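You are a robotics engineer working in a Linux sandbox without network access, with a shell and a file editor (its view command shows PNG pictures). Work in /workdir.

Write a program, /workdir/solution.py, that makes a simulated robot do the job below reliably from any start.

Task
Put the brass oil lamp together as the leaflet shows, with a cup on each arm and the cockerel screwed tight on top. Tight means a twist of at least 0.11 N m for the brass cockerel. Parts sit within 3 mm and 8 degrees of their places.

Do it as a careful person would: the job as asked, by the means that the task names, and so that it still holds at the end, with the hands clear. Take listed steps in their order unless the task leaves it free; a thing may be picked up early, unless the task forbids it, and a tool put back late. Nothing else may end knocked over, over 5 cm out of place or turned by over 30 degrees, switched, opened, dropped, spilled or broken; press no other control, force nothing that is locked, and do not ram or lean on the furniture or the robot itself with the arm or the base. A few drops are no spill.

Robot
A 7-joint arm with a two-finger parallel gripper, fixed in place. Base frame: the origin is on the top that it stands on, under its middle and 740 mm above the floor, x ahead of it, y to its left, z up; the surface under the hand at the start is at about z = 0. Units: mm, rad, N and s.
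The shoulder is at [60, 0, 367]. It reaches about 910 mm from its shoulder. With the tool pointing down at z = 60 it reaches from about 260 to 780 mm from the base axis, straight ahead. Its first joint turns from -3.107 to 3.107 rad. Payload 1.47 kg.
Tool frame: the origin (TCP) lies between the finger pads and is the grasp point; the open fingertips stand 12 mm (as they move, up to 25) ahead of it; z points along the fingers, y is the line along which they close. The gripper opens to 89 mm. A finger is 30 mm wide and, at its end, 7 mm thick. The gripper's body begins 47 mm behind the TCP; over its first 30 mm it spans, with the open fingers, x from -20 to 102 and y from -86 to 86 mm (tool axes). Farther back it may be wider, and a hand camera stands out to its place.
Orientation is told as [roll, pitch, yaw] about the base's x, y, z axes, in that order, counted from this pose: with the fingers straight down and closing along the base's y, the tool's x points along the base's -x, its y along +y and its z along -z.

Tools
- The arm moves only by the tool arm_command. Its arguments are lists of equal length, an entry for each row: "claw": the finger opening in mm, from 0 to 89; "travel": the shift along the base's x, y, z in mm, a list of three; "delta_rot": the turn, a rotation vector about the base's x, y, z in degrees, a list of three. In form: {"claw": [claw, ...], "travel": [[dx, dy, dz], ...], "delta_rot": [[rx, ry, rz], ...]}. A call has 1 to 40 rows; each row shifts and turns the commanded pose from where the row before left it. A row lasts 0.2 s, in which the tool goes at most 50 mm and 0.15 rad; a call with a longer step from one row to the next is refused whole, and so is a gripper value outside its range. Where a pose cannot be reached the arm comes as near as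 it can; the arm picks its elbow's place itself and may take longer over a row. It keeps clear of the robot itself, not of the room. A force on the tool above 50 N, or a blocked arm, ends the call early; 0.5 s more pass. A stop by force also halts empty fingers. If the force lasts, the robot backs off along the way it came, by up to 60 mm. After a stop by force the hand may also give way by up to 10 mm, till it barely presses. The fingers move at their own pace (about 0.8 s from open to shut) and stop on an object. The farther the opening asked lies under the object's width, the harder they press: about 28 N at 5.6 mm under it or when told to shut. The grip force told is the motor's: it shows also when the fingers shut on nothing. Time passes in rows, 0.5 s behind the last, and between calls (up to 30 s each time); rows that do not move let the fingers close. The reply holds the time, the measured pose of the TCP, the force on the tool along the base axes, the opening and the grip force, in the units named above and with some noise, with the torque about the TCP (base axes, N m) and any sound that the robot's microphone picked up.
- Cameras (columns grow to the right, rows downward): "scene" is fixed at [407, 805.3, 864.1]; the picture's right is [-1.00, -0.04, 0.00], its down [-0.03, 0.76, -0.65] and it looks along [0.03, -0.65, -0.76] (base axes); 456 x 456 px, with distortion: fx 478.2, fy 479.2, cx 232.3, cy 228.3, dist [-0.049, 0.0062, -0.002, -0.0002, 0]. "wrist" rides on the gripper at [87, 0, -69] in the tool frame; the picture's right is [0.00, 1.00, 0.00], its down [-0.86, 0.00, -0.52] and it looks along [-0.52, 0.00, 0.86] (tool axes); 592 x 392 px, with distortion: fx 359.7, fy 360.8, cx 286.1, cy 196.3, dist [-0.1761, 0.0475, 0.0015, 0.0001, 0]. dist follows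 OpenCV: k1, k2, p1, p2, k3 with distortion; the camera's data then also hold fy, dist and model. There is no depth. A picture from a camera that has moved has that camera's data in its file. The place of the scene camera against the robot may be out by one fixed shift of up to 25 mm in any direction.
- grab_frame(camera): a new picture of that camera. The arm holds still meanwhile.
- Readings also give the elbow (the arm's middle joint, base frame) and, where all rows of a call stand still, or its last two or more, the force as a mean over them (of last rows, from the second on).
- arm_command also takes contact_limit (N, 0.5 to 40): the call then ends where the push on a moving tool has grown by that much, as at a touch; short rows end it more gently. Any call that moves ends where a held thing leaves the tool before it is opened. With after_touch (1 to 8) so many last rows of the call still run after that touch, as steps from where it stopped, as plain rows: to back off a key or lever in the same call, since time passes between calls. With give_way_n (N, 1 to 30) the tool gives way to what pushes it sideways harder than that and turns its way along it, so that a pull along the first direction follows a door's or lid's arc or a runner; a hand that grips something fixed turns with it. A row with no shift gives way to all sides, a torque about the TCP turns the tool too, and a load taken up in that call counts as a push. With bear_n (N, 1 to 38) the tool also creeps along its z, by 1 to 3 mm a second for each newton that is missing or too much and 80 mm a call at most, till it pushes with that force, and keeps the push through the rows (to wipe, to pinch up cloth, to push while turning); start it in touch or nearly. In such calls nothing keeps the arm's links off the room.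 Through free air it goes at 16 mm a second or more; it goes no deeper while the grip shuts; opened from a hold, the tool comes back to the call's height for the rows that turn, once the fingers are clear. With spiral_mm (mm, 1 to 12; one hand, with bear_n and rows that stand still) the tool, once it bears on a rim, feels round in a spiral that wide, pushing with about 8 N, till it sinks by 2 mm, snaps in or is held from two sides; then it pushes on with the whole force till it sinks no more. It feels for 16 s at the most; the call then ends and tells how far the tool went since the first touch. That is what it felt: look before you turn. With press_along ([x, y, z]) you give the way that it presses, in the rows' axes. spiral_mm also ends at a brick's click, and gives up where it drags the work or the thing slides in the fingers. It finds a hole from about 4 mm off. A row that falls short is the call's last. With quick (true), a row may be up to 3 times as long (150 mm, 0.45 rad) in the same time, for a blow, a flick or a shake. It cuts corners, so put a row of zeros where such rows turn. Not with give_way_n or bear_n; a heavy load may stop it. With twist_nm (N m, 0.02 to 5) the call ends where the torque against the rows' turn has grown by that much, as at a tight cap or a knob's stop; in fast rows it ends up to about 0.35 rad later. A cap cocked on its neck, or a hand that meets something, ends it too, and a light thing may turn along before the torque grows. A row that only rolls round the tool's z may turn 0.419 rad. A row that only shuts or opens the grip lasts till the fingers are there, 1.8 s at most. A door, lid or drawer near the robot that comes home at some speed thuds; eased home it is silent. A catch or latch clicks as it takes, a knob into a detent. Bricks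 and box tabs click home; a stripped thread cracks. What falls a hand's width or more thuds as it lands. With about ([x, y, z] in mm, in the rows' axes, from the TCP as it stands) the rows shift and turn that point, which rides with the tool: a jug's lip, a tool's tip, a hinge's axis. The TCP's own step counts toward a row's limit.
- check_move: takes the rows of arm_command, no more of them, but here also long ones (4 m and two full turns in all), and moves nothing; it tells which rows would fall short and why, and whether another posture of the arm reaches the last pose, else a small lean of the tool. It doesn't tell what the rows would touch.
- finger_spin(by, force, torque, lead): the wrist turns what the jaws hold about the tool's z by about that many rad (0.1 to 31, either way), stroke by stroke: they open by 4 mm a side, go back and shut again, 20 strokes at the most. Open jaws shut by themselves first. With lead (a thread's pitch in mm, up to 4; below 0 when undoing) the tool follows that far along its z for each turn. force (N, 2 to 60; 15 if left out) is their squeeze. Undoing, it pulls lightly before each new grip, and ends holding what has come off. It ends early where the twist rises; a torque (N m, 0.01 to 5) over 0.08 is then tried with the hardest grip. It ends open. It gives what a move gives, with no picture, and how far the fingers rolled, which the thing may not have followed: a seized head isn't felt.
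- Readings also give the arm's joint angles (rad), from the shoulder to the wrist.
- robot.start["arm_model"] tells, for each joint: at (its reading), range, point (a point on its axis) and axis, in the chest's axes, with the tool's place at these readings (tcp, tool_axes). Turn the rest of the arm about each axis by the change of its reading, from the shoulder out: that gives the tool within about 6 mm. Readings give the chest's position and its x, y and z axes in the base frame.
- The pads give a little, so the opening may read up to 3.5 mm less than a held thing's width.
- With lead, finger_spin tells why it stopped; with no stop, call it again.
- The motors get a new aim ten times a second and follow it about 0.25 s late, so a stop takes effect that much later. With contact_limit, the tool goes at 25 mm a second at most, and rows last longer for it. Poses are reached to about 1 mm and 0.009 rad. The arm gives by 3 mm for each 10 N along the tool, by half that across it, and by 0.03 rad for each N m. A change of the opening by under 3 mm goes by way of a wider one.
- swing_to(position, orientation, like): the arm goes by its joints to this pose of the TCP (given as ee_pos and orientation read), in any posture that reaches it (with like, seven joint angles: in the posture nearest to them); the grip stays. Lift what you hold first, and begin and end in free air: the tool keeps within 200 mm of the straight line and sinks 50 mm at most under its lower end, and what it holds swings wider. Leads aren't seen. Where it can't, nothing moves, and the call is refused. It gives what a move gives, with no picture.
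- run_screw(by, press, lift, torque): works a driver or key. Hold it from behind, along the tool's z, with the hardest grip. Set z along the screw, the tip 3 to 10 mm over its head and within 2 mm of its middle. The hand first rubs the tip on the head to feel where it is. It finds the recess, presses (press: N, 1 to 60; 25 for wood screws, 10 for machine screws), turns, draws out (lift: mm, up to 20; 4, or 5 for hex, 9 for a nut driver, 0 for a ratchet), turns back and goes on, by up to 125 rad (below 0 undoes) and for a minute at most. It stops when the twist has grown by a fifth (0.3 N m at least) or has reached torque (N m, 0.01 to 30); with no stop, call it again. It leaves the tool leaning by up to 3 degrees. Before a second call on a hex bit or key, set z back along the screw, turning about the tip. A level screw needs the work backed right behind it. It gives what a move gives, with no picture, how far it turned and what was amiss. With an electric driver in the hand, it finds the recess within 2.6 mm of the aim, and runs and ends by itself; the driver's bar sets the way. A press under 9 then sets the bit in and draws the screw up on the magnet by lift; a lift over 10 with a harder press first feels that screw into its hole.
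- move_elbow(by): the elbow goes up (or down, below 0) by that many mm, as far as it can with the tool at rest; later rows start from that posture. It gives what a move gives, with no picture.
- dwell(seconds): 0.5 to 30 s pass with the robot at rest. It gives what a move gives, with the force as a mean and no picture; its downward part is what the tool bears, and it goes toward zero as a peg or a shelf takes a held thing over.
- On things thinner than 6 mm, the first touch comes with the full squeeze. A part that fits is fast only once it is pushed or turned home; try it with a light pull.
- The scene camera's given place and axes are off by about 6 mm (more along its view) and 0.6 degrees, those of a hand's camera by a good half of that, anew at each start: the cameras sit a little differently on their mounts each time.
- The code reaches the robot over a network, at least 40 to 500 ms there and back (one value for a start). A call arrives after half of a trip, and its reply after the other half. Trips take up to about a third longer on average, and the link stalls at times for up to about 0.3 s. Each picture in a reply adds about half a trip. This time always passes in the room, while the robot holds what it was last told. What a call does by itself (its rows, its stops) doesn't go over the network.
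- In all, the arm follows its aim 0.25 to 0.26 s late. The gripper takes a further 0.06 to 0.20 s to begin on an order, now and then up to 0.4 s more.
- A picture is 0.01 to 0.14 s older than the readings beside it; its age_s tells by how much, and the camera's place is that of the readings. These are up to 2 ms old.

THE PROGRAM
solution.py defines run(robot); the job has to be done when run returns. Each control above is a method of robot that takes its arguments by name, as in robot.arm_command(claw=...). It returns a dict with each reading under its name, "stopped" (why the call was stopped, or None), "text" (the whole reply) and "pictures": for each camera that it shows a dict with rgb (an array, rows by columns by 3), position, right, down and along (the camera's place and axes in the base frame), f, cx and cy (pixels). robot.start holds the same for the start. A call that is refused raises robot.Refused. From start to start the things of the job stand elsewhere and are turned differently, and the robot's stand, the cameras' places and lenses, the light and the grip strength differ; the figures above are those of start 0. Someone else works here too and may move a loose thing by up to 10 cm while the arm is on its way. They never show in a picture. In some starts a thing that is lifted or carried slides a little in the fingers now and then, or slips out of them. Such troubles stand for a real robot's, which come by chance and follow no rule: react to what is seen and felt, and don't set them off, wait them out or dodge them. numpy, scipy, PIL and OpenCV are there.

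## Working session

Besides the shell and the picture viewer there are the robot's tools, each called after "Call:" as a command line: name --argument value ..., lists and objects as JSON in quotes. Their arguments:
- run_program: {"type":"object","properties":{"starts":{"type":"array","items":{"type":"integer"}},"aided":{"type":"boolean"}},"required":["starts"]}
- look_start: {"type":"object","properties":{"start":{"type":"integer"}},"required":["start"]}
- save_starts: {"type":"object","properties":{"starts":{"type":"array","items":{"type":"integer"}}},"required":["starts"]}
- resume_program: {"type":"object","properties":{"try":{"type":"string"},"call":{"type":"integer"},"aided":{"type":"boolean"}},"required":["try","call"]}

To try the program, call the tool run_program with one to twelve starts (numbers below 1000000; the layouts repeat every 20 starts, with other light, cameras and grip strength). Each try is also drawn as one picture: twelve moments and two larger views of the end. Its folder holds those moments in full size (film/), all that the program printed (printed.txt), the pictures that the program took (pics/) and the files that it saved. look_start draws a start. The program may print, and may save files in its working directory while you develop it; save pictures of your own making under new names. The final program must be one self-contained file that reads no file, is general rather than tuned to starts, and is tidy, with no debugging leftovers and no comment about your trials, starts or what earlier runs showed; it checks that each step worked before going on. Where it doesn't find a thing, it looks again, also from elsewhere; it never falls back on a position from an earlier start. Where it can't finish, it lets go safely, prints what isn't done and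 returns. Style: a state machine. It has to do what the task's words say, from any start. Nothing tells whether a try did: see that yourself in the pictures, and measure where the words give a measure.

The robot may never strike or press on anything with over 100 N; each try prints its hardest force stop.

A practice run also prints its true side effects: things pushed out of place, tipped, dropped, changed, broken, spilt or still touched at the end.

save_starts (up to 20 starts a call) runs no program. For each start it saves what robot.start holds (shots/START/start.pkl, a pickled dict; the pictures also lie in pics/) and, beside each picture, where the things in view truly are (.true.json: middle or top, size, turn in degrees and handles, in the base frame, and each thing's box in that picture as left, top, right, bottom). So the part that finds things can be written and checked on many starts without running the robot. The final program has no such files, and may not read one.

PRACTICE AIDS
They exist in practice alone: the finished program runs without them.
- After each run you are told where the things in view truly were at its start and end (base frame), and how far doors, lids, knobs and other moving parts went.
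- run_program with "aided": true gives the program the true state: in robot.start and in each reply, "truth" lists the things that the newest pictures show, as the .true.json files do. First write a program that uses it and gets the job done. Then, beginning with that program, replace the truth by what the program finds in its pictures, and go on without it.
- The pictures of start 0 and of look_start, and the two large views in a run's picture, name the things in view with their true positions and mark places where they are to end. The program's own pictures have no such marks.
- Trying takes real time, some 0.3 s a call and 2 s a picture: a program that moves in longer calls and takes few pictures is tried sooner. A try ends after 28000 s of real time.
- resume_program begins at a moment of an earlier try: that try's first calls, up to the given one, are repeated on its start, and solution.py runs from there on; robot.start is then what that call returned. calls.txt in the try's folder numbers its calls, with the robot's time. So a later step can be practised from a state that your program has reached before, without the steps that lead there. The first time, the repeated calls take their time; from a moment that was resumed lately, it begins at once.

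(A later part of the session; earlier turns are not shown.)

```bash
cd /workdir && cat src/c_arm.py
```

```text
# ---------------------------------------------------------------- kinematics and room

class Chain:
    """The arm's kinematics, for many postures at once."""

    def __init__(self, start):
        model, chest = start["arm_model"], np.array(start["chest position"])
        self.zero, self.limits = np.array(model["at"]), np.array(model["range"])
        self.pivots, self.axes = np.array(model["point"]) + chest, np.array(model["axis"])
        self.axes /= norm(self.axes)[:, None]
        self.cross = np.array([np.cross(np.eye(3), axis) for axis in self.axes])
        self.tool = pose(model["tcp"] + chest, Rotation.from_matrix(np.transpose(model["tool_axes"])).as_rotvec())
        self.shoulder = self.pivots[1]

    def forward(self, Q):
        """Tool poses, and a point and an axis of each joint."""
        turns = np.atleast_2d(Q) - self.zero
        R, t = np.tile(np.eye(3), (len(turns), 1, 1)), np.zeros((len(turns), 3))
        pivots, axes = [], []
        for angle, pivot, axis, K in zip(turns.T[:, :, None, None], self.pivots, self.axes, self.cross):
            pivots.append(R @ pivot + t)
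            axes.append(R @ axis)
            R = R @ (np.eye(3) + np.sin(angle) * K + (1 - np.cos(angle)) * K @ K)
            t = pivots[-1] - R @ pivot
        T = np.tile(np.eye(4), (len(turns), 1, 1))
        T[:, :3, :3], T[:, :3, 3] = R, t
        return T @ self.tool, np.stack(pivots, 1), np.stack(axes, 1)

    @staticmethod
    def jacobian(T, pivots, axes):
        return np.concatenate([np.cross(axes, T[:, None, :3, 3] - pivots) / 300, axes], 2).transpose(0, 2, 1)

    def solve(self, goals, Q, ease=0):
        """Postures near Q for the tool poses, and which of them are good: on target, the wrist not turned over.
        For ease steps they also drift away from joint limits and towards a raised elbow."""
        Q = np.array(Q, float)
        low, high = self.limits.T
        for step in range(ease + 10):
            T, pivots, axes = self.forward(Q)
            miss = np.c_[(goals[:, :3, 3] - T[:, :3, 3]) / 300, turn_between(T, goals)]
            J = self.jacobian(T, pivots, axes)
            solver = J.transpose(0, 2, 1) @ np.linalg.inv(J @ J.transpose(0, 2, 1) + 3e-4 * np.eye(6))
            wish = np.zeros_like(Q)
            if step < ease:
                wish += 1.5 * ((low + 0.55 - Q).clip(0) - (Q - high + 0.55).clip(0))
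                wish[:, 2] -= 0.12 * Q[:, 2]
            change = wish + (solver @ (miss[..., None] - J @ wish[..., None]))[..., 0]
            Q = (Q + change / np.maximum(1, np.abs(change).max(1, keepdims=True) / 0.4)).clip(low + 0.06, high - 0.06)
        return Q, (norm(miss) < 0.003) & (np.abs(Q[:, 4]) < 2.1)

    def strain(self, Q):
        """How awkward postures are: near joint limits or a singularity, folded, or with the elbow aside."""
        T, pivots, axes = self.forward(Q)
        slack = np.minimum(Q - self.limits[:, 0], self.limits[:, 1] - Q)
        agility = np.linalg.svd(self.jacobian(T, pivots, axes), compute_uv=False)[:, -1]
        reach, elbow = (pivots[:, k, :2] - self.shoulder[:2] for k in (4, 3))
        aside = np.abs(reach[:, 0] * elbow[:, 1] - reach[:, 1] * elbow[:, 0]) / np.maximum(norm(reach), 1)
        return (3 * ((1 - slack / 0.4).clip(0) ** 2).sum(1) + 5 * (1 - agility / 0.2).clip(0) ** 2
                + 4 * (Q[:, 5] - 2.0).clip(0) + aside / 300)


# Balls that cover the forearm: how far back from the wrist, how far aside along the sixth joint's axis, radius.
FOREARM = np.array([(300, 0, 62), (250, 0, 58), (200, 0, 54), (150, 0, 52), (110, 30, 50), (60, 65, 48), (0, 70, 50),
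                    (0, 0, 54)], float)


def robot_stand():
    """Points on the robot's own plate, which overhangs the table, and on its base column and pole."""
    x, y = np.linspace(-130, 135, 40), np.linspace(-130, 205, 49)
    points = [grid(x[::3], y[::3], (70, 100)), grid(x, y[[0, -1]], (70, 85, 100)), grid(x[[0, -1]], y, (70, 85, 100))]
    for x, y, radius, top in ((60, 0, 72, 440), (-105, 175, 35, 900)):
        a, z = grid(np.arange(0, 6.2, 0.5), np.arange(100, top, 25)).T
        points.append(np.c_[x + radius * np.cos(a), y + radius * np.sin(a), z])
    return np.vstack(points)


class Room:
    """What the arm must keep clear of."""

    def __init__(self, chain):
        self.chain = chain
        self.things = []
        self.leaflet = None
        self.clutter = np.zeros((0, 3))
        self.fixed = robot_stand()
        self.fence = None
        self.floor = 0.0

    def furnish(self, clutter):
        """Adds the leaflet and clutter, and fences off the wall behind the leaflet and both ends of the work."""
        leaflet = self.leaflet
        self.clutter = np.unique(np.vstack([self.clutter, clutter]).round(), axis=0)
        x, up = grid(np.linspace(-1, 1, 22) * (LEAFLET_WIDTH / 2 + 8), np.linspace(0, 1, 15)).T
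        sheet = np.c_[x, up * LEAFLET_DEPTH - 6, up * LEAFLET_HEIGHT + 4]
        self.fixed = np.vstack([robot_stand(), apply(leaflet, sheet), self.clutter])
        along = [apply(inverse(leaflet), t.position)[0] + side for t in self.things for side in (-140, 140)]
        along += [apply(inverse(leaflet), (0, 0, 0))[0] + side for side in (-200, 200)]
        along += [-LEAFLET_WIDTH / 2, LEAFLET_WIDTH / 2]
        self.fence = (min(along), max(along), LEAFLET_DEPTH + 45)

    def obstacles(self, skip=()):
        return cKDTree(np.vstack([self.fixed] + [apply(t.T, SKINS[t.kind]) for t in self.things
                                                 if t.where != "hand" and t not in skip]), balanced_tree=False)

    def gaps(self, Q, opening, obstacles, load=None):
        """For each posture, the room to spare round the fingers, the hand, the arm and a load (thing, grip)."""
        fingers, body = finger_boxes(opening), body_boxes(opening)
        boxes = np.vstack([fingers, body])
        margins = np.r_[np.full(len(fingers), 2.0), np.full(len(body), 7.0)]
        centres, halves, corners = boxes.mean(1), np.ptp(boxes, axis=1) / 2, box_corners(boxes)
        radii = np.r_[95, 55, FOREARM[:, 2]]
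        for T, pivots, axes in zip(*self.chain.forward(Q)):
            hand = apply(T, corners)
            balls = np.vstack([pivots[3], pivots[5:].mean(0), pivots[4] - FOREARM[:, :2] @ axes[4:6]])
            gap = [25.0, (hand[..., 2].min(1) - margins).min() - self.floor, (balls[:, 2] - radii).min(),
                   (obstacles.query(balls, distance_upper_bound=120)[0] - radii).min()]
            if self.fence:
                x, y, _ = apply(inverse(self.leaflet), np.vstack([hand.reshape(-1, 3), balls])).T
                size = np.r_[np.zeros(len(x) - len(radii)), radii - 15]
                gap.append(np.min([x - self.fence[0], self.fence[1] - x, self.fence[2] - y] - size) + 10)
            local = (obstacles.data[obstacles.data[:, 2] > hand[..., 2].min() - 32] - T[:3, 3]) @ T[:3, :3]
            near = local[(np.abs(local - (28, 0, -135)) < (115, 120, 190)).all(1)]
            if len(near):
                gap.append((norm((np.abs(near[:, None] - centres) - halves).clip(0)) - margins).min())
            if load:
                body = apply(T @ load[1], SKINS[load[0].kind][::3])
                gap += [obstacles.query(body, distance_upper_bound=30)[0].min() - 4, body[:, 2].min()]
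            yield min(gap)

    def is_clear(self, Q, opening, obstacles, spare, load=None):
        Q = np.atleast_2d(Q)
        coarse_first = np.argsort(np.arange(len(Q)) % 4, kind="stable")
        return all(gap >= spare for gap in self.gaps(Q[coarse_first], opening, obstacles, load))

    def can_lift(self, thing, shift):
        """Whether a thing comes away along a straight line without nearing anything."""
        obstacles, body = self.obstacles([thing]), apply(thing.T, SKINS[thing.kind])
        gaps = [obstacles.query(body + step, distance_upper_bound=20)[0].min()
                for step in np.linspace(0 * shift, shift, 12)]
        return min(gaps) > min(gaps[0] - 1, 10)


# ---------------------------------------------------------------- moving

class Arm:
    """Plans and makes moves, and keeps the newest readings."""

    CAMERA = np.array([86.7, 0.0, -69.3])
    SPARE = 14.0

    def __init__(self, robot):
        self.robot, self.reading = robot, robot.start
        self.chain = Chain(robot.start)
        self.room = Room(self.chain)
        self.claw = 89.0
        self.load = None
        self.trail = []
        picture = robot.start["pictures"]["wrist"]
        self.offset = picture["position"] - apply(self.T, self.CAMERA)
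        self.mount = inverse(self.T) @ View(picture, offset=self.offset).stated

    @property
    def T(self):
        T = pose(self.reading["ee_pos"], Rotation.from_euler("xyz", self.reading["orientation"]).as_rotvec())
        T[:3, :3] = T[:3, :3] @ FINGERS_DOWN
        return T

    @property
    def q(self):
        return np.array(self.reading["joint angles"])

    @property
    def opening(self):
        return self.reading["width"]

    def call(self, name, **arguments):
        """Runs a control of the robot and returns why it stopped early, if it did."""
        try:
            self.reading = getattr(self.robot, name)(**arguments)
        except self.robot.Refused as refusal:
            raise Trouble(f"{name} was refused: {refusal}") from None
        if self.load and self.claw == 0 and self.opening < 4:
            raise Slipped()
        return self.reading["stopped"]

    def rows(self, shift=(0, 0, 0), turn=(0, 0, 0), count=1, rest=0):
        """The rows of an even move, followed by some that stand still."""
        still = [[0.0, 0.0, 0.0]] * rest
        return dict(claw=[float(self.claw)] * (count + rest),
                    travel=[(np.array(shift) / count).tolist()] * count + still,
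                    delta_rot=[(np.degrees(turn) / count).tolist()] * count + still)

    def rows_to(self, T, pace, rest=0):
        shift, turn = T[:3, 3] - self.T[:3, 3], turn_between(self.T, T)
        count = int(max(min(norm(shift) / pace, 38), norm(turn) / 0.1)) + 1
        return self.rows(shift, turn, count, rest)

    def line(self, T, pace=25.0, rest=0, **options):
        """Moves straight to a pose, at pace mm a row."""
        return self.call("arm_command", **self.rows_to(T, pace, rest), **options)

    def can_follow(self, T):
        return "would fall short" not in self.robot.check_move(**self.rows_to(T, 25.0))

    def grip(self, claw):
        self.claw = float(np.clip(claw, 0, 89))
        self.call("arm_command", **self.rows())

    def swing(self, T, like):
        angles = Rotation.from_matrix(T[:3, :3] @ FINGERS_DOWN).as_euler("xyz")
        stopped = self.call("swing_to", position=T[:3, 3].tolist(), orientation=angles.tolist(), like=like.tolist())
        if stopped:
            raise Trouble(f"a swing was stopped: {stopped}")

    def settle(self, T, within):
        """Brings the tool exactly to a pose close by."""
        aim = T.copy()
        for attempt in range(3):
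            miss = T[:3, 3] - self.T[:3, 3]
            if norm(miss[:2]) < within and abs(miss[2]) < 1.5 and norm(turn_between(self.T, T)) < 0.008:
                return
            if attempt:
                aim[:3, 3] += 0.5 * miss
            self.swing(aim, self.q)

    def picture(self):
        view = View(self.robot.grab_frame(camera="wrist")["pictures"]["wrist"], self.T, self.opening, self.offset)
        view.tool = view.stated @ inverse(self.mount)
        return view

    def postures(self, paths, costs, opening, skip=(), load=None):
        """Yields (cost, number of the path, posture at its start), best first, for paths that can be followed.
        A path is a pose in free air and the pose that is reached from it along a straight line."""
        starts, ends = (np.array(poses) for poses in zip(*paths))
        seeds = np.array([[-a, -0.1, a, 2.1, 0, 1.0, roll] for a in (0, 0.9, -0.9) for roll in (-2, 0, 2)])
        which = np.repeat(np.arange(len(paths)), len(seeds))
        Q = np.tile(seeds, (len(paths), 1))
        Q[:, 0] += bearing((ends[which, :3, 3] - 200 * ends[which, :3, 2] - self.chain.shoulder).T)
        Q, good = self.chain.solve(ends[which], Q, ease=30)
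        good[np.setdiff1d(np.arange(len(Q)), np.unique(np.c_[which, np.round(Q / 0.3)], axis=0,
                                                       return_index=True)[1])] = False
        which, track = which[good], [Q[good]]
        if not len(which):
            return
        good = np.ones(len(which), bool)
        steps = int(norm(ends[:, :3, 3] - starts[:, :3, 3]).max() / 20) + 1
        for share in np.linspace(0, 1, steps + 1)[1:]:
            Q, reached = self.chain.solve(ends[which] + share * (starts[which] - ends[which]), track[-1])
            good &= reached & (np.abs(Q - track[-1]).max(1) < 0.3)
            track.append(Q)
        total = (np.array(costs)[which] + np.max([self.chain.strain(Q) for Q in track], 0)
                 + 0.12 * norm((track[-1] - self.q) * [1, 1, 1, 1, 1, 1, 0.5]))
        track = np.stack(track, 1)
        near, everything = self.room.obstacles(skip), self.room.obstacles()
        for k in np.argsort(total):
            if good[k] and total[k] < 9 and self.room.is_clear(track[k], opening, near, 0) and self.room.is_clear(
                    track[k, -1], opening, everything, self.SPARE + 2, load):
                yield total[k], which[k], track[k, -1]

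    def stations(self, goal):
        """Postures to pass through on the way to a goal: round both ends, on arcs at several heights,
        and back along the way that the arm came."""
        ends = self.chain.forward([self.q, goal])[0]
        poses, seeds = [], []
        for T, q in zip(ends, (self.q, goal)):
            for shift in (-80 * T[:3, 2], -160 * T[:3, 2], (80, 0, 50), (-80, 0, 50), (0, 80, 50), (0, -80, 50)):
                poses.append(pose(shift) @ T)
                seeds.append(q)
        between = np.linspace(self.q, goal, int(np.abs(goal - self.q).max() / 0.5) + 3)
        headings = [heading_of(T) for T in self.chain.forward(between)[0]]
        polar = np.linspace(*[(norm(d[:2]), bearing(d), T[2, 3], tilt_of(T))
                              for T in ends for d in [T[:3, 3] - self.chain.shoulder]], len(between))
        for height, out in itertools.product((170, 250, 330, 410), (0, 90, -110)):
            for (r, a, z, tilt), heading, q in zip(polar, headings, between):
                place = self.chain.shoulder[:2] + (r + out) * np.array([np.cos(a), np.sin(a)])
                poses.append(tool_pose((*place, max(z, height)), heading, tilt))
                seeds.append(q)
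        Q, good = self.chain.solve(np.array(poses), seeds)
        return np.unique(np.vstack([between[1:-1], Q[good], *self.trail]), axis=0)

    def route(self, goal):
        """Postures that lead clear of everything to a goal, with a load kept about level."""
        obstacles = self.room.obstacles()
        spare = min(self.SPARE, *(g - 1 for g in self.room.gaps([self.q], self.opening, obstacles, self.load)))

        def direct(a, b):
            Q = np.linspace(a, b, int(np.abs(b - a).max() / 0.04) + 3)
            T = self.chain.forward(Q)[0]
            places, tips = T[:, :3, 3], T[:, 2, :3]
            return (norm(places - np.linspace(places[0], places[-1], len(Q))).max() < 110
                    and places[:, 2].min() > min(places[[0, -1], 2]) - 25
                    and (not self.load or norm(tips - np.linspace(tips[0], tips[-1], len(Q))).max() < 0.3)
                    and self.room.is_clear(Q, self.opening, obstacles, spare if a is here else self.SPARE, self.load))

        here = self.q
        if direct(here, goal):
            return [goal]
        nodes = self.stations(goal)
        free = np.array(list(self.room.gaps(nodes, self.opening, obstacles, self.load))) > self.SPARE + 2
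        nodes = [here, goal, *nodes[free]]
        apart = norm(np.array(nodes)[:, None] - np.array(nodes))
        lengths, passed = 0.5 + apart + 0.2 * apart ** 2, set()
        for _ in range(150):
            way = [1]
            before = dijkstra(lengths, indices=0, return_predecessors=True)[1]
            while way[0] > 0:
                way.insert(0, before[way[0]])
            if way[0] < 0:
                break
            legs = list(zip(way, way[1:]))
            for a, b in [legs[-1]] + legs[:-1]:
                if (a, b) not in passed and not direct(nodes[a], nodes[b]):
                    lengths[a, b] = 0
                    break
                passed.add((a, b))
            else:
                return [nodes[k] for k in way[1:]]
        return None

    def travel(self, options):
        """Goes to the first of some (tag, pose, posture) that there is a way to, and returns its tag."""
        for tag, T, goal in itertools.islice(options, 8):
            way = self.route(goal)
            if way is None:
                continue
            self.trail = self.trail[-4:] + [self.q] + way[:-1]
            try:
                for q in way[:-1]:
                    self.swing(self.chain.forward(q)[0][0], q)
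                self.swing(T, goal)
            except Trouble:
                if self.reading["stopped"]:
                    raise
                continue
            if norm(self.T[:3, 3] - T[:3, 3]) < 6:
                return tag
        raise NoWay("no clear way")

    def aim_at(self, target, distance, headings, tilts, wish=None):
        """Takes the camera to look at a point, from the handiest of the given sides."""
        poses, costs = [], []
        for (rank, tilt), heading in itertools.product(enumerate(tilts), headings):
            T = tool_pose((0, 0, 0), heading, tilt)
            poses.append(pose(target - apply(T @ self.mount, (0, -0.1 * distance, distance))) @ T)
            costs.append(0.5 * rank + (wish(heading) if wish else 0))
        found = self.postures([(T, T) for T in poses], costs, self.opening, load=self.load)
        self.travel((None, poses[k], q) for _, k, q in found)
```

```bash
cd /workdir && cat src/d_job.py
```

```text
# ---------------------------------------------------------------- the job

# How far a part may be from where it is thought to be, as shifts and turns in its own axes.
ON_TABLE = np.array([10.0, 10.0, 0.2, 0.002, 0.002, 0.2])
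ON_LAMP = np.array([1.0, 1.0, 2.0, 0.01, 0.01, 0.1])
ALL_ROUND = deg(np.arange(0, 360, 15))

# A hold: the part's width between the pads, the tool's tilt, the point of the pads' end (tool x) that lies on
# the part's axis at a height, and the headings from which it can be taken.
# Parts that go far down the rod are held aslant, so that the rod passes the hand.
Hold = namedtuple("Hold", "width tilt x height headings")
HOLDS = {
    "pan": [Hold(26, t, 10, 10, ALL_ROUND) for t in (40, 38, -40, 20, 0, -20)],
    "column": [Hold(28, t, t / 5, 48, ALL_ROUND) for t in (40, 37, -40, 20, 0, -20, -55)],
    "branch": [Hold(27.4, t, x, height, ARM_ANGLES + turn) for t, x, height, turn in (
        (35, 16.2, 11.3, 0), (-35, -16.2, 11.3, np.pi), (35, 5.2, 17, np.pi), (-35, -5.2, 17, 0), (0, 8, 8, 0),
        (0, -8, 8, np.pi))],
    "bead": [Hold(32, t, t / 5, 7, ALL_ROUND) for t in (15, 0, 30, -15, -30, -45)],
    "cockerel": [Hold(29.6, t, 11 * np.tanh(t / 22), 5.5, deg([0, 180, 12, -12, 168, 192]))
                 for t in (0, 15, -15, 30, -30, -45)]
    + [Hold(10, t, t / 5, 34, deg([0, 180])) for t in (0, 20, -20, 40, -40, -55)],
    "cup": [Hold(46, t, t / 5, 20, ALL_ROUND) for t in (15, 0, 30, -15, -30, 40, -45, -55)],
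}
SLACK = 20.0
HOVER = 24.0
THREAD = 9.0
TIGHT = 0.24
SWEEP = 66.0

State = Enum("State", "SURVEY SEARCH CALIBRATE CHOOSE MEASURE PICK CARRY LOWER RELEASE VERIFY SCREW INSPECT "
                      "RECOVER PUT_DOWN GIVE_UP FINISH")


def grip_of(hold):
    """The pose of a part in the tool frame."""
    T = tool_pose((0, 0, 0), 0.0, deg(hold.tilt))
    T[:3, 3] = hold.height * UP - apply(T, (hold.x, 0, fingertip(hold.width)))
    return inverse(T) @ spin(hold.headings[0])


def depth_of(kind):
    """How far a part goes down its rod or peg."""
    return PEG_TOP - PEG_FOOT if kind == "cup" else ROD_TOP - SEAT[kind]


class Job:
    """The state machine: each state is the method of its name, and returns the next state."""

    def __init__(self, robot):
        self.robot = robot
        self.arm, self.eye = Arm(robot), Eye()
        self.room = self.arm.room
        self.things = self.room.things
        self.foot = self.part = self.hold = self.seat = self.likeness = None
        self.centre = self.lost_at = None
        self.views, self.homes = [], []
        self.misses = Counter()
        self.early = self.tight = False
        self.setbacks = 0

    def run(self, state=State.SURVEY):
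        while state is not State.FINISH:
            checkpoint(self, state)  #dbg
            dbg(state.name, self.part.kind if self.part else "", self.arm.reading["clock"])  #dbg
            try:
                state = getattr(self, state.name.lower())()
            except Slipped:
                state = self.after_slip(state)
            except Trouble as trouble:
                print(f"{state.name}: {trouble}")
                dbg("TROUBLE", trouble)  #dbg
                self.setbacks += 1
                state = State.RECOVER

    def after_slip(self, state):
        print(f"The {self.part.kind} slipped from the fingers.")
        dbg("SLIPPED", self.arm.T[:3, 3], self.arm.reading["text"].splitlines()[-2:])  #dbg
        self.part.T = self.arm.T @ self.arm.load[1]
        if state is State.LOWER:
            return State.RELEASE
        return self.lose(self.part)

    # ------------------------------------------------------------ what is known

    def seated(self):
        return [t for t in self.things if t.where == "lamp"]

    def loose(self):
        return [t for t in self.things if t.where == "table" and t is not self.foot]

    def missing(self):
        return list((Counter(PARTS) - Counter(t.kind for t in self.things)).elements())

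    def named(self, kind):
        return next((t for t in self.things if t.kind == kind), None)

    def lamp(self, without=None):
        """The foot with all that is on it, as one thing."""
        on_foot = [apply(inverse(self.foot.T) @ t.T, p) for t in self.seated() if t is not without for p in t.pieces]
        return Thing("foot", self.foot.T, pieces=SHAPES["foot"] + on_foot)

    def add(self, thing):
        if thing.kind == "foot":
            for part in self.seated():
                part.T = pose(thing.position - self.foot.position) @ part.T
            self.foot = thing
        self.things.append(thing)

    def lose(self, thing):
        """Forgets a thing that is not where it was, and the loose things near it, which it may have pushed."""
        print(f"The {thing.kind} is not where it was; looking for it.")
        self.lost_at = thing.position * [1, 1, 0]
        near = [t for t in self.loose() if norm(t.position - self.lost_at) < 120 + thing.radius]
        self.things[:] = [t for t in self.things if t is not thing and t not in near]
        self.part = self.arm.load = None
        self.setbacks += 1
        return State.SEARCH

    # ------------------------------------------------------------ looking

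    def look(self):
        return self.eye.correct(self.arm.picture())

    def look_round(self, target, distance, tilts, count=2):
        """Pictures of a point from sides that lie across each other."""
        used, views = [], []
        for _ in range(count):
            self.arm.aim_at(target, distance, ALL_ROUND, deg(tilts),
                            lambda h: sum(3 * np.cos(h - u) ** 2 + 0.5 * np.cos(h - u) for u in used) / max(len(used), 1))
            used.append(heading_of(self.arm.T))
            views.append(self.look())
        return views

    def unknown(self, view, known=()):
        """The pixels in which no new part is to be looked for."""
        return self.eye.blocked(view, known) | view.fingers(14) | view.mask([leaflet_sheet(self.room.leaflet, 5)])

    def work_centre(self):
        """The middle of the brass on the table, as the first pictures show it."""
        places = []
        for picture in self.robot.start["pictures"].values():
            view = View(picture)
            plain = (view.brass < 0.2).astype(np.float32)
            wood = cv2.blur(view.red * plain, (31, 31)) > 0.15 * cv2.blur(plain, (31, 31))
            places += [p for p, _ in brass_spots(view, ~wood)]
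        centre = np.median(places, 0) if len(places) > 2 else self.arm.T[:3, 3]
        return np.r_[centre[:2] * np.clip(norm(centre[:2]), 380, 520) / norm(centre[:2]), 0]

    def identify(self, views):
        """Adds those missing parts whose outlines the views show."""
        models = [self.lamp() if kind == "foot" and self.foot else Thing(kind, np.eye(4))
                  for kind in dict.fromkeys(self.missing())]
        for match, thing in guess_parts(views, [self.unknown(v, self.things) for v in views], models):
            if thing.kind in self.missing() and all(norm(thing.position - t.position) > 0.5 * (thing.radius + t.radius)
                                                    for t in self.things):
                share, length = copy(self.eye).fit([thing], views, ON_TABLE, self.things, calibrate=not self.eye.calibrated)
                dbg("  guess", thing.kind, thing.position, match, share, length)  #dbg
                if share[0] > 0.55 and length[0] > 70:
                    self.add(Thing(thing.kind, stood(thing.T)))
        if self.things and not self.eye.calibrated:
            self.eye.fit(self.things, self.views, ON_TABLE, calibrate=True)
        clutter = find_clutter(views, [self.unknown(v, self.things) for v in views], self.centre)
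        self.room.furnish(clutter)

    def follow_load(self):
        """Takes a picture and measures in it how far the part has slid in the fingers."""
        view, grip = self.look(), self.likeness.grip
        slide, match = self.likeness.slide(view)
        d = inverse(grip) @ slide @ grip  #dbg
        dbg("in hand", self.arm.opening, d[:3, 3], np.degrees(turn_between(np.eye(4), d)).round(1), round(match, 2))  #dbg
        self.arm.load = self.part, slide @ grip
        self.part.T = view.tool @ slide @ grip
        return view

    # ------------------------------------------------------------ planning

    def seats(self, kind):
        """The free places on the lamp for a part of this kind."""
        if kind != "cup":
            return [self.foot.position + SEAT[kind] * UP]
        pegs = [apply(self.named("branch").T @ spin(a), (PEG_RADIUS, 0, PEG_FOOT)) for a in ARM_ANGLES]
        return [p for p in pegs if all(norm(t.position - p) > 25 for t in self.seated())]

    def spots(self, part):
        """Free places on the table, between those where the parts stood; the handiest first."""
        others = [t for t in self.things if t is not part and t.where == "table"]
        ranked = []
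        for a, b in itertools.combinations_with_replacement(self.homes, 2):
            place = (a + b) / 2
            room = min(norm(place - t.position) - t.radius for t in others) - part.radius
            if room > 12:
                ranked.append((abs(norm((place - self.arm.chain.shoulder)[:2]) - 430) - 2 * min(room, 110), place))
        return [place for _, place in sorted(ranked, key=lambda r: r[0])[:4]]

    def placings(self, part, grip, width, on_lamp):
        """Yields (the part's pose, tool pose over it, posture) for the ways to put a part so held on the lamp,
        or else on the table."""
        places, depth = (self.seats(part.kind), depth_of(part.kind)) if on_lamp else (self.spots(part), 15)
        goals = [pose(place) @ spin(a) for place in places for a in ALL_ROUND]
        paths = [(raised(end, depth + HOVER), end) for goal in goals for end in [goal @ inverse(grip)]]
        skip = [t for t in self.things if t is part or on_lamp and t.kind == "branch" and part.kind == "cup"]
        for _, k, q in self.arm.postures(paths, np.zeros(len(paths)), width + SLACK, skip, (part, grip)):
            yield goals[k], paths[k][0], q

    def takings(self, part, hold):
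        """Yields (cost, tool pose at the part, tool pose over it, posture) for the ways to get a hold:
        from straight above or along the fingers."""
        paths, costs = [], []
        for heading, aslant in itertools.product(hold.headings, (0, 1)):
            end = part.T @ spin(heading - hold.headings[0]) @ inverse(grip_of(hold))
            way = end[:3, 2] / end[2, 2] if aslant else UP
            paths.append((pose((part.height + 35 - hold.height) * way) @ end, end))
            costs.append(aslant)
        for cost, k, q in self.arm.postures(paths, costs, hold.width + SLACK, [part]):
            over, end = paths[k]
            if self.room.can_lift(part, (over - end)[:3, 3]):
                yield cost, end, over, q

    def can_take(self, part):
        return any(next(self.takings(part, hold), None) for hold in HOLDS[part.kind])

    def cut_off_by(self, part):
        """A loose part that can be taken now, but no longer with this one on the lamp, however it sits there."""
        known = list(self.things)
        placed = [part.at(pose(seat) @ spin(a)) for seat in self.seats(part.kind) for a in SPINS.get(part.kind, [0])[::3]]
        for later in self.loose():
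            if later is not part:
                self.things[:] = [t for t in known if t is not part] + placed
                cut_off = not self.can_take(later)
                self.things[:] = known
                if cut_off and self.can_take(later):
                    return later
        return None

    def pickings(self, part):
        """Yields ((hold, tool pose at the part, whether that hold serves for the lamp), tool pose over it, posture).
        Easy ways come first, and last those that only serve to bring the part to a handier spot."""
        holds = HOLDS[part.kind]
        first = self.misses[part.kind] % len(holds)
        later = []
        for hold in holds[first:] + holds[:first]:
            ways = list(itertools.islice(self.takings(part, hold), 2))
            serves = bool(ways and not self.early and next(self.placings(part, grip_of(hold), hold.width, True), None))
            for cost, end, over, q in ways:
                if serves and cost < 1.8:
                    yield (hold, end, True), over, q
                else:
                    later.append((cost + 4 * (not serves), ((hold, end, serves), over, q)))
        yield from (option for _, option in sorted(later, key=lambda o: o[0]))

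    # ------------------------------------------------------------ handling

    def rise(self, height):
        """Takes the open hand straight up, as far as that goes, until all of it is above a height."""
        arm = self.arm
        lowest = apply(arm.T, box_corners(np.vstack([finger_boxes(89), body_boxes(89)])))[..., 2].min()
        if lowest < height:
            arm.line(raised(arm.T, height - lowest), pace=30)
        if arm.claw < 89:
            arm.grip(89)

    def height(self):
        """How far the held part is above its seat."""
        return (self.arm.T @ self.arm.load[1])[2, 3] - self.seat[2, 3]

    def over_seat(self, height):
        """The tool's pose with the held part so high above its seat."""
        return raised(self.seat, height) @ inverse(self.arm.load[1])

    def sink(self):
        """Lowers the held part on its rod or peg, and tells whether it came to rest where it should."""
        arm, depth = self.arm, depth_of(self.part.kind)
        rest = THREAD if self.part.kind == "cockerel" else 0.0
        nudges = [{}, {"spiral_mm": 4}, {}]
        for _ in range(16):
            before = self.height()
            if before > depth - 4:
                aim, pace, limit = depth - 7, 2, 4
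            elif before > 8 + rest:
                aim, pace, limit = max(before - 40, 5), 5, 7
            else:
                aim, pace, limit = rest - 5, 1.5, 5
            stopped = arm.line(self.over_seat(aim), pace, rest=1, contact_limit=limit)
            dbg(" ", stopped and stopped[:18], arm.T[:3, 3] - self.over_seat(0)[:3, 3], arm.reading["ft_force"])  #dbg
            if not stopped and aim < rest - 3:
                return False
            if stopped and self.height() < rest + 2:
                return True
            if before - self.height() < 1:
                self.follow_load()
                if self.height() < rest + 2:
                    return True
                if not nudges:
                    return False
                arm.call("arm_command", **arm.rows(rest=7), bear_n=6, press_along=[0, 0, -1], **nudges.pop(0))
                dbg("  nudge", arm.T[:3, 3] - self.over_seat(0)[:3, 3], arm.reading["ft_force"], arm.reading["text"].splitlines()[-1])  #dbg
                if self.height() < before - 2:
                    self.seat[:2, 3] = (arm.T @ arm.load[1])[:2, 3]
                if self.height() < rest + 2:
                    return True
        return False

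    def twist(self, angle, pace, torque):
        """Turns the tool clockwise, pressing lightly, and tells whether the twist grew by so much on the way."""
        rows = self.arm.rows(turn=-angle * UP, count=int(angle / pace) + 1, rest=1)
        stopped = self.arm.call("arm_command", **rows, bear_n=5, twist_nm=torque)
        dbg(" ", stopped and stopped[:30], self.arm.T[:3, 3] - self.seat[:3, 3], self.arm.reading["ft_force"], self.arm.reading["ft_torque"], self.arm.q[6])  #dbg
        if "crack" in self.arm.reading["text"]:
            print("The thread cracked.")
        if stopped and "torque" not in stopped:
            raise Trouble(f"the turn was stopped: {stopped}")
        return bool(stopped)

    # ------------------------------------------------------------ states: finding the parts

    def survey(self):
        """Looks all round from high above the work, for the leaflet and the parts."""
        arm = self.arm
        self.centre = self.work_centre()
        self.rise(400)
        self.views = []
        for turn in deg(np.arange(30, 360, 60)):
            T = tool_pose(self.centre + 430 * UP, bearing(self.centre - arm.chain.shoulder) + turn, deg(-5))
            try:
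                arm.travel((None, T, q) for _, _, q in arm.postures([(T, T)], [0], arm.opening))
            except NoWay:
                dbg("survey pose skipped")  #dbg
                continue
            self.views.append(self.look())
        self.room.leaflet, match = find_leaflet(self.views, self.centre)
        dbg("leaflet", self.room.leaflet[:2, 3], match)  #dbg
        self.identify(self.views)
        return State.SEARCH if self.missing() else State.CALIBRATE

    def search(self):
        """Looks for what is missing: where it was lost, then along the table."""
        places = [] if self.lost_at is None else [self.lost_at]
        places += [self.centre + x * self.room.leaflet[:3, 0] for x in (280, -280, 0, 520, -520)]
        self.lost_at = None
        for place in places:
            self.room.floor = 265.0 if "foot" in self.missing() else 80.0
            self.rise(self.room.floor + 25)
            try:
                views = self.look_round(place, 300 + 0.6 * self.room.floor, (-10, 5, -25, 20), 3)
            except NoWay:
                continue
            self.views += views
            self.identify(views)
            if not self.missing():
                self.room.floor = 0.0
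                return State.CHOOSE if self.eye.calibrated else State.CALIBRATE
        print(f"Not found: {', '.join(self.missing())}.")
        return State.GIVE_UP

    def calibrate(self):
        """Measures the foot from four sides, and with it the camera's error on its mount."""
        used = []
        for height, distance, tilts in ((60, 290, (20, 10, 0)), (110, 270, (35, 25, 10)), (50, 270, (-5, 5, 15)),
                                        (120, 260, (30, 20, 10))):
            self.arm.aim_at(self.foot.position + height * UP, distance, ALL_ROUND, deg(tilts),
                            lambda h: sum(2.5 * max(0, 1 - abs(wrap(h - u)) / 1.7) for u in used))
            used.append(heading_of(self.arm.T))
            self.views.append(self.look())
        for reach in (5, 2):
            self.eye.fit(self.things, self.views, ON_TABLE, reach=reach, calibrate=True)
            self.eye.calibrated = True
            for thing in self.things:
                thing.T = stood(thing.T)
        dbg(self.eye.error * [1, 1, 1, 57, 57, 57], "; ".join(f"{t.kind} {t.position[:2]}" for t in self.things))  #dbg
        if not self.eye.sees(self.foot, self.views[-1], self.loose()):
            self.eye.calibrated, self.views = False, []
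            return self.lose(self.foot)
        self.homes = [t.position.copy() for t in self.things]
        return State.CHOOSE

    # ------------------------------------------------------------ states: one part after the other

    def choose(self):
        """Takes the leaflet's next step, but first moves any part that this step would put out of reach."""
        if self.setbacks > 12:
            return State.GIVE_UP
        if self.named("cockerel").where == "lamp" and not self.tight:
            self.part = self.named("cockerel")
            return State.SCREW
        waiting = sorted(self.loose(), key=lambda t: (PARTS.index(t.kind), -abs(norm(t.position) - 480)))
        if not waiting:
            return State.INSPECT
        self.part = self.cut_off_by(waiting[0]) or waiting[0]
        self.early = self.part is not waiting[0]
        return State.MEASURE

    def measure(self):
        part = self.part
        self.views = self.look_round(part.middle, 170 + 1.5 * part.radius, (5, -10, 20, -25, 35))
        share, _ = self.eye.fit([part], self.views, ON_TABLE, self.things)
        dbg(share, part.position)  #dbg
        part.T = stood(part.T)
        return State.PICK if share[0] > 0.55 else self.lose(part)

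    def pick(self):
        """Takes the part, after a last look from above it and another from between the fingers."""
        arm, part = self.arm, self.part
        self.hold, end, serves = arm.travel(self.pickings(part))
        over, grip, width = arm.T, grip_of(self.hold), self.hold.width
        part.T = end @ grip if part.kind != "cockerel" else part.T
        grip = inverse(end) @ part.T
        others = [t for t in self.things if t is not part]
        self.views.append(self.look())
        if not self.eye.sees(part, self.views[-1], others):
            return self.lose(part)
        self.eye.fit([part], self.views, ON_TABLE, others, reach=2)
        dbg(part.position, self.hold[:2], "heading", np.degrees(heading_of(end)).round(), serves, arm.q)  #dbg
        part.T = stood(part.T)
        end = part.T @ inverse(grip)
        arm.grip(width + SLACK)
        stopped = arm.line(end, pace=5, rest=1, contact_limit=5)
        dbg(stopped, arm.T[:3, 3] - end[:3, 3])  #dbg
        there = self.eye.sees(part, self.look(), others, within=6)
        if there and norm(arm.T[:3, 3] - end[:3, 3]) < 3:
            arm.grip(0)
            dbg("width", arm.opening, arm.reading["grip_force"], arm.reading["ft_force"])  #dbg
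        if not -4.5 < arm.opening - width < 2.5:
            self.misses[part.kind] += there
            arm.grip(width + SLACK)
            arm.line(over, pace=10)
            return self.lose(part)
        view = self.look()
        grip = inverse(view.tool) @ part.T
        grip[1, 3] = 0.0
        part.T, part.where, arm.load = view.tool @ grip, "hand", (part, grip)
        self.likeness = Likeness(part, view)
        arm.line(over, pace=12)
        self.follow_load()
        return State.CARRY if serves else State.PUT_DOWN

    def carry(self):
        self.seat = self.arm.travel(self.placings(*self.arm.load, self.hold.width, True))
        dbg("over", self.seat[:3, 3], self.arm.opening, np.degrees(heading_of(self.arm.T)).round(), self.arm.q)  #dbg
        view = self.follow_load()
        self.eye.sees(self.lamp(), view, self.loose() + [self.part])
        return State.LOWER

    def lower(self):
        arm, depth = self.arm, depth_of(self.part.kind)
        arm.line(self.over_seat(depth + 5), pace=5, contact_limit=5)
        arm.settle(self.over_seat(depth + 5), within=0.6)
        if not self.sink():
            raise Trouble(f"the {self.part.kind} does not go to its seat")
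        self.seat = raised(self.seat, THREAD * (self.part.kind == "cockerel"))
        return State.RELEASE

    def release(self):
        arm, part = self.arm, self.part
        part.T, part.where, arm.load = self.seat, "lamp", None
        arm.grip(self.hold.width + SLACK)
        arm.line(raised(arm.T, max(depth_of(part.kind), part.height) + 30), pace=10)
        arm.grip(89)
        return State.VERIFY

    def verify(self):
        """Measures the lamp anew, and checks that the last part sits on it."""
        part, foot = self.part, self.foot
        self.views = self.look_round(foot.position + 120 * UP, 260, (30, 20, 10, -5))
        lamp = self.lamp(without=part)
        share, _ = self.eye.fit([lamp], self.views, ON_TABLE * [1, 1, 1, 1, 1, 0.01], self.loose() + [part], reach=4)
        shift = (lamp.position - foot.position) * [1, 1, 0]
        dbg("lamp", share, lamp.position, shift)  #dbg
        if share[0] < 0.45:
            return self.lose(foot)
        for thing in [foot, *self.seated()]:
            thing.T = pose(shift * (0.5 if norm(shift) < 1.5 else 1)) @ thing.T
        for thing in self.seated():
            if thing is part or thing.kind == "branch":
                trial = thing.at(thing.T)
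                share, length = self.eye.fit([trial], self.views, ON_LAMP, [t for t in self.things if t is not thing], reach=4)
                dbg(thing.kind, share, length, trial.position - foot.position, np.degrees(turn_between(thing.T, trial.T)))  #dbg
                if share[0] < 0.4:
                    return self.lose(thing)
                if thing.kind == "branch":
                    thing.T = trial.T
                elif thing.kind == "cockerel":
                    thing.T = raised(pose(foot.position), trial.position[2]) @ spin(bearing(trial.T[:2, 0]))
        return State.CHOOSE

    def screw(self):
        """Takes the cockerel from straight above and turns it, half a turn a grip, until it is tight."""
        arm, bird, self.hold = self.arm, self.part, HOLDS["cockerel"][0]
        grip, self.seat = grip_of(self.hold), raised(pose(self.foot.position), SEAT["cockerel"])
        ends = [bird.T @ spin(a) @ inverse(grip) for a in (0, np.pi)]
        ways = arm.postures([(raised(end, 75), end) for end in ends], [0, 0], SWEEP, [bird])
        end = arm.travel((ends[k], raised(ends[k], 75), q) for _, k, q in sorted(ways, key=lambda w: w[2][6] > 0.5))
        arm.grip(SWEEP)
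        arm.line(end, pace=5, rest=1, contact_limit=5)
        posture = arm.q
        for _ in range(24):
            arm.settle(end, within=0.5)
            arm.grip(0)
            dbg("regrip", arm.opening, arm.T[:3, 3] - end[:3, 3], arm.reading["ft_force"], arm.reading["ft_torque"])  #dbg
            if not -4.5 < arm.opening - self.hold.width < 2.5:
                raise Trouble("the fingers did not close on the cockerel's nut")
            held, last = inverse(arm.T) @ bird.T, min(arm.q[6] + np.pi, 2.4)
            while last - arm.q[6] > 0.2 and not self.tight:
                self.tight = self.twist(last - arm.q[6], 0.12, TIGHT / 2) and self.twist(0.4, 0.03, TIGHT)
            bird.T = arm.T @ held
            arm.grip(SWEEP)
            if self.tight:
                break
            height = np.clip(bird.position[2] - self.seat[2, 3], 0, THREAD)
            bird.T = raised(self.seat, height) @ spin(bearing(bird.T[:2, 0]))
            end = raised(self.seat, height) @ spin(heading_of(arm.T) + np.pi) @ inverse(grip)
            arm.swing(end, np.r_[posture[:6], arm.q[6] - np.pi])
        dbg("screwed", self.tight, bird.position - self.seat[:3, 3])  #dbg
        arm.line(raised(arm.T, 75), pace=10)
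        arm.grip(89)
        if not self.tight:
            raise Trouble("the cockerel does not come tight")
        return State.VERIFY

    def inspect(self):
        """Checks that every part sits on the lamp, and takes the hand clear."""
        self.views = self.look_round(self.foot.position + 130 * UP, 280, (30, 20, 10, -5), 3)
        for thing in self.seated():
            trial = thing.at(thing.T)
            share, length = self.eye.fit([trial], self.views, ON_LAMP, [t for t in self.things if t is not thing], reach=4)
            dbg(thing.kind, share, length, trial.position - thing.position, np.degrees(lean(trial.T)).round(1))  #dbg
        self.rise(330)
        print("The lamp is assembled.")
        return State.FINISH

    # ------------------------------------------------------------ states: when something has gone wrong

    def recover(self):
        """Backs away upwards, and puts down what the hand holds."""
        arm = self.arm
        if self.setbacks > 12:
            return State.GIVE_UP
        if arm.load:
            arm.line(raised(arm.T, max(ROD_TOP + HOVER - (arm.T @ arm.load[1])[2, 3], 10)), pace=8)
            self.follow_load()
            return State.PUT_DOWN
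        arm.grip(min(arm.opening + SLACK, 89))
        self.rise(290)
        return State.SEARCH if self.missing() else State.CHOOSE

    def put_down(self):
        """Stands the held part on a free spot of the table."""
        arm, part = self.arm, self.part
        self.seat = arm.travel(self.placings(*arm.load, self.hold.width, False))
        self.follow_load()
        arm.line(self.over_seat(8), pace=5, contact_limit=5)
        arm.line(self.over_seat(-6), pace=1.5, contact_limit=4)
        part.T, part.where, arm.load = self.seat, "table", None
        arm.grip(self.hold.width + SLACK)
        self.rise(part.height + 30)
        self.setbacks += 0.5
        return State.CHOOSE

    def give_up(self):
        """Lets go safely and says what is not done."""
        undone = list((Counter(PARTS[1:]) - Counter(t.kind for t in self.seated())).elements())
        print(f"Not on the lamp: {', '.join(undone) or 'nothing'}. The cockerel is {'' if self.tight else 'not '}tight.")
        return State.FINISH


def run(robot):
    Job(robot).run()
```

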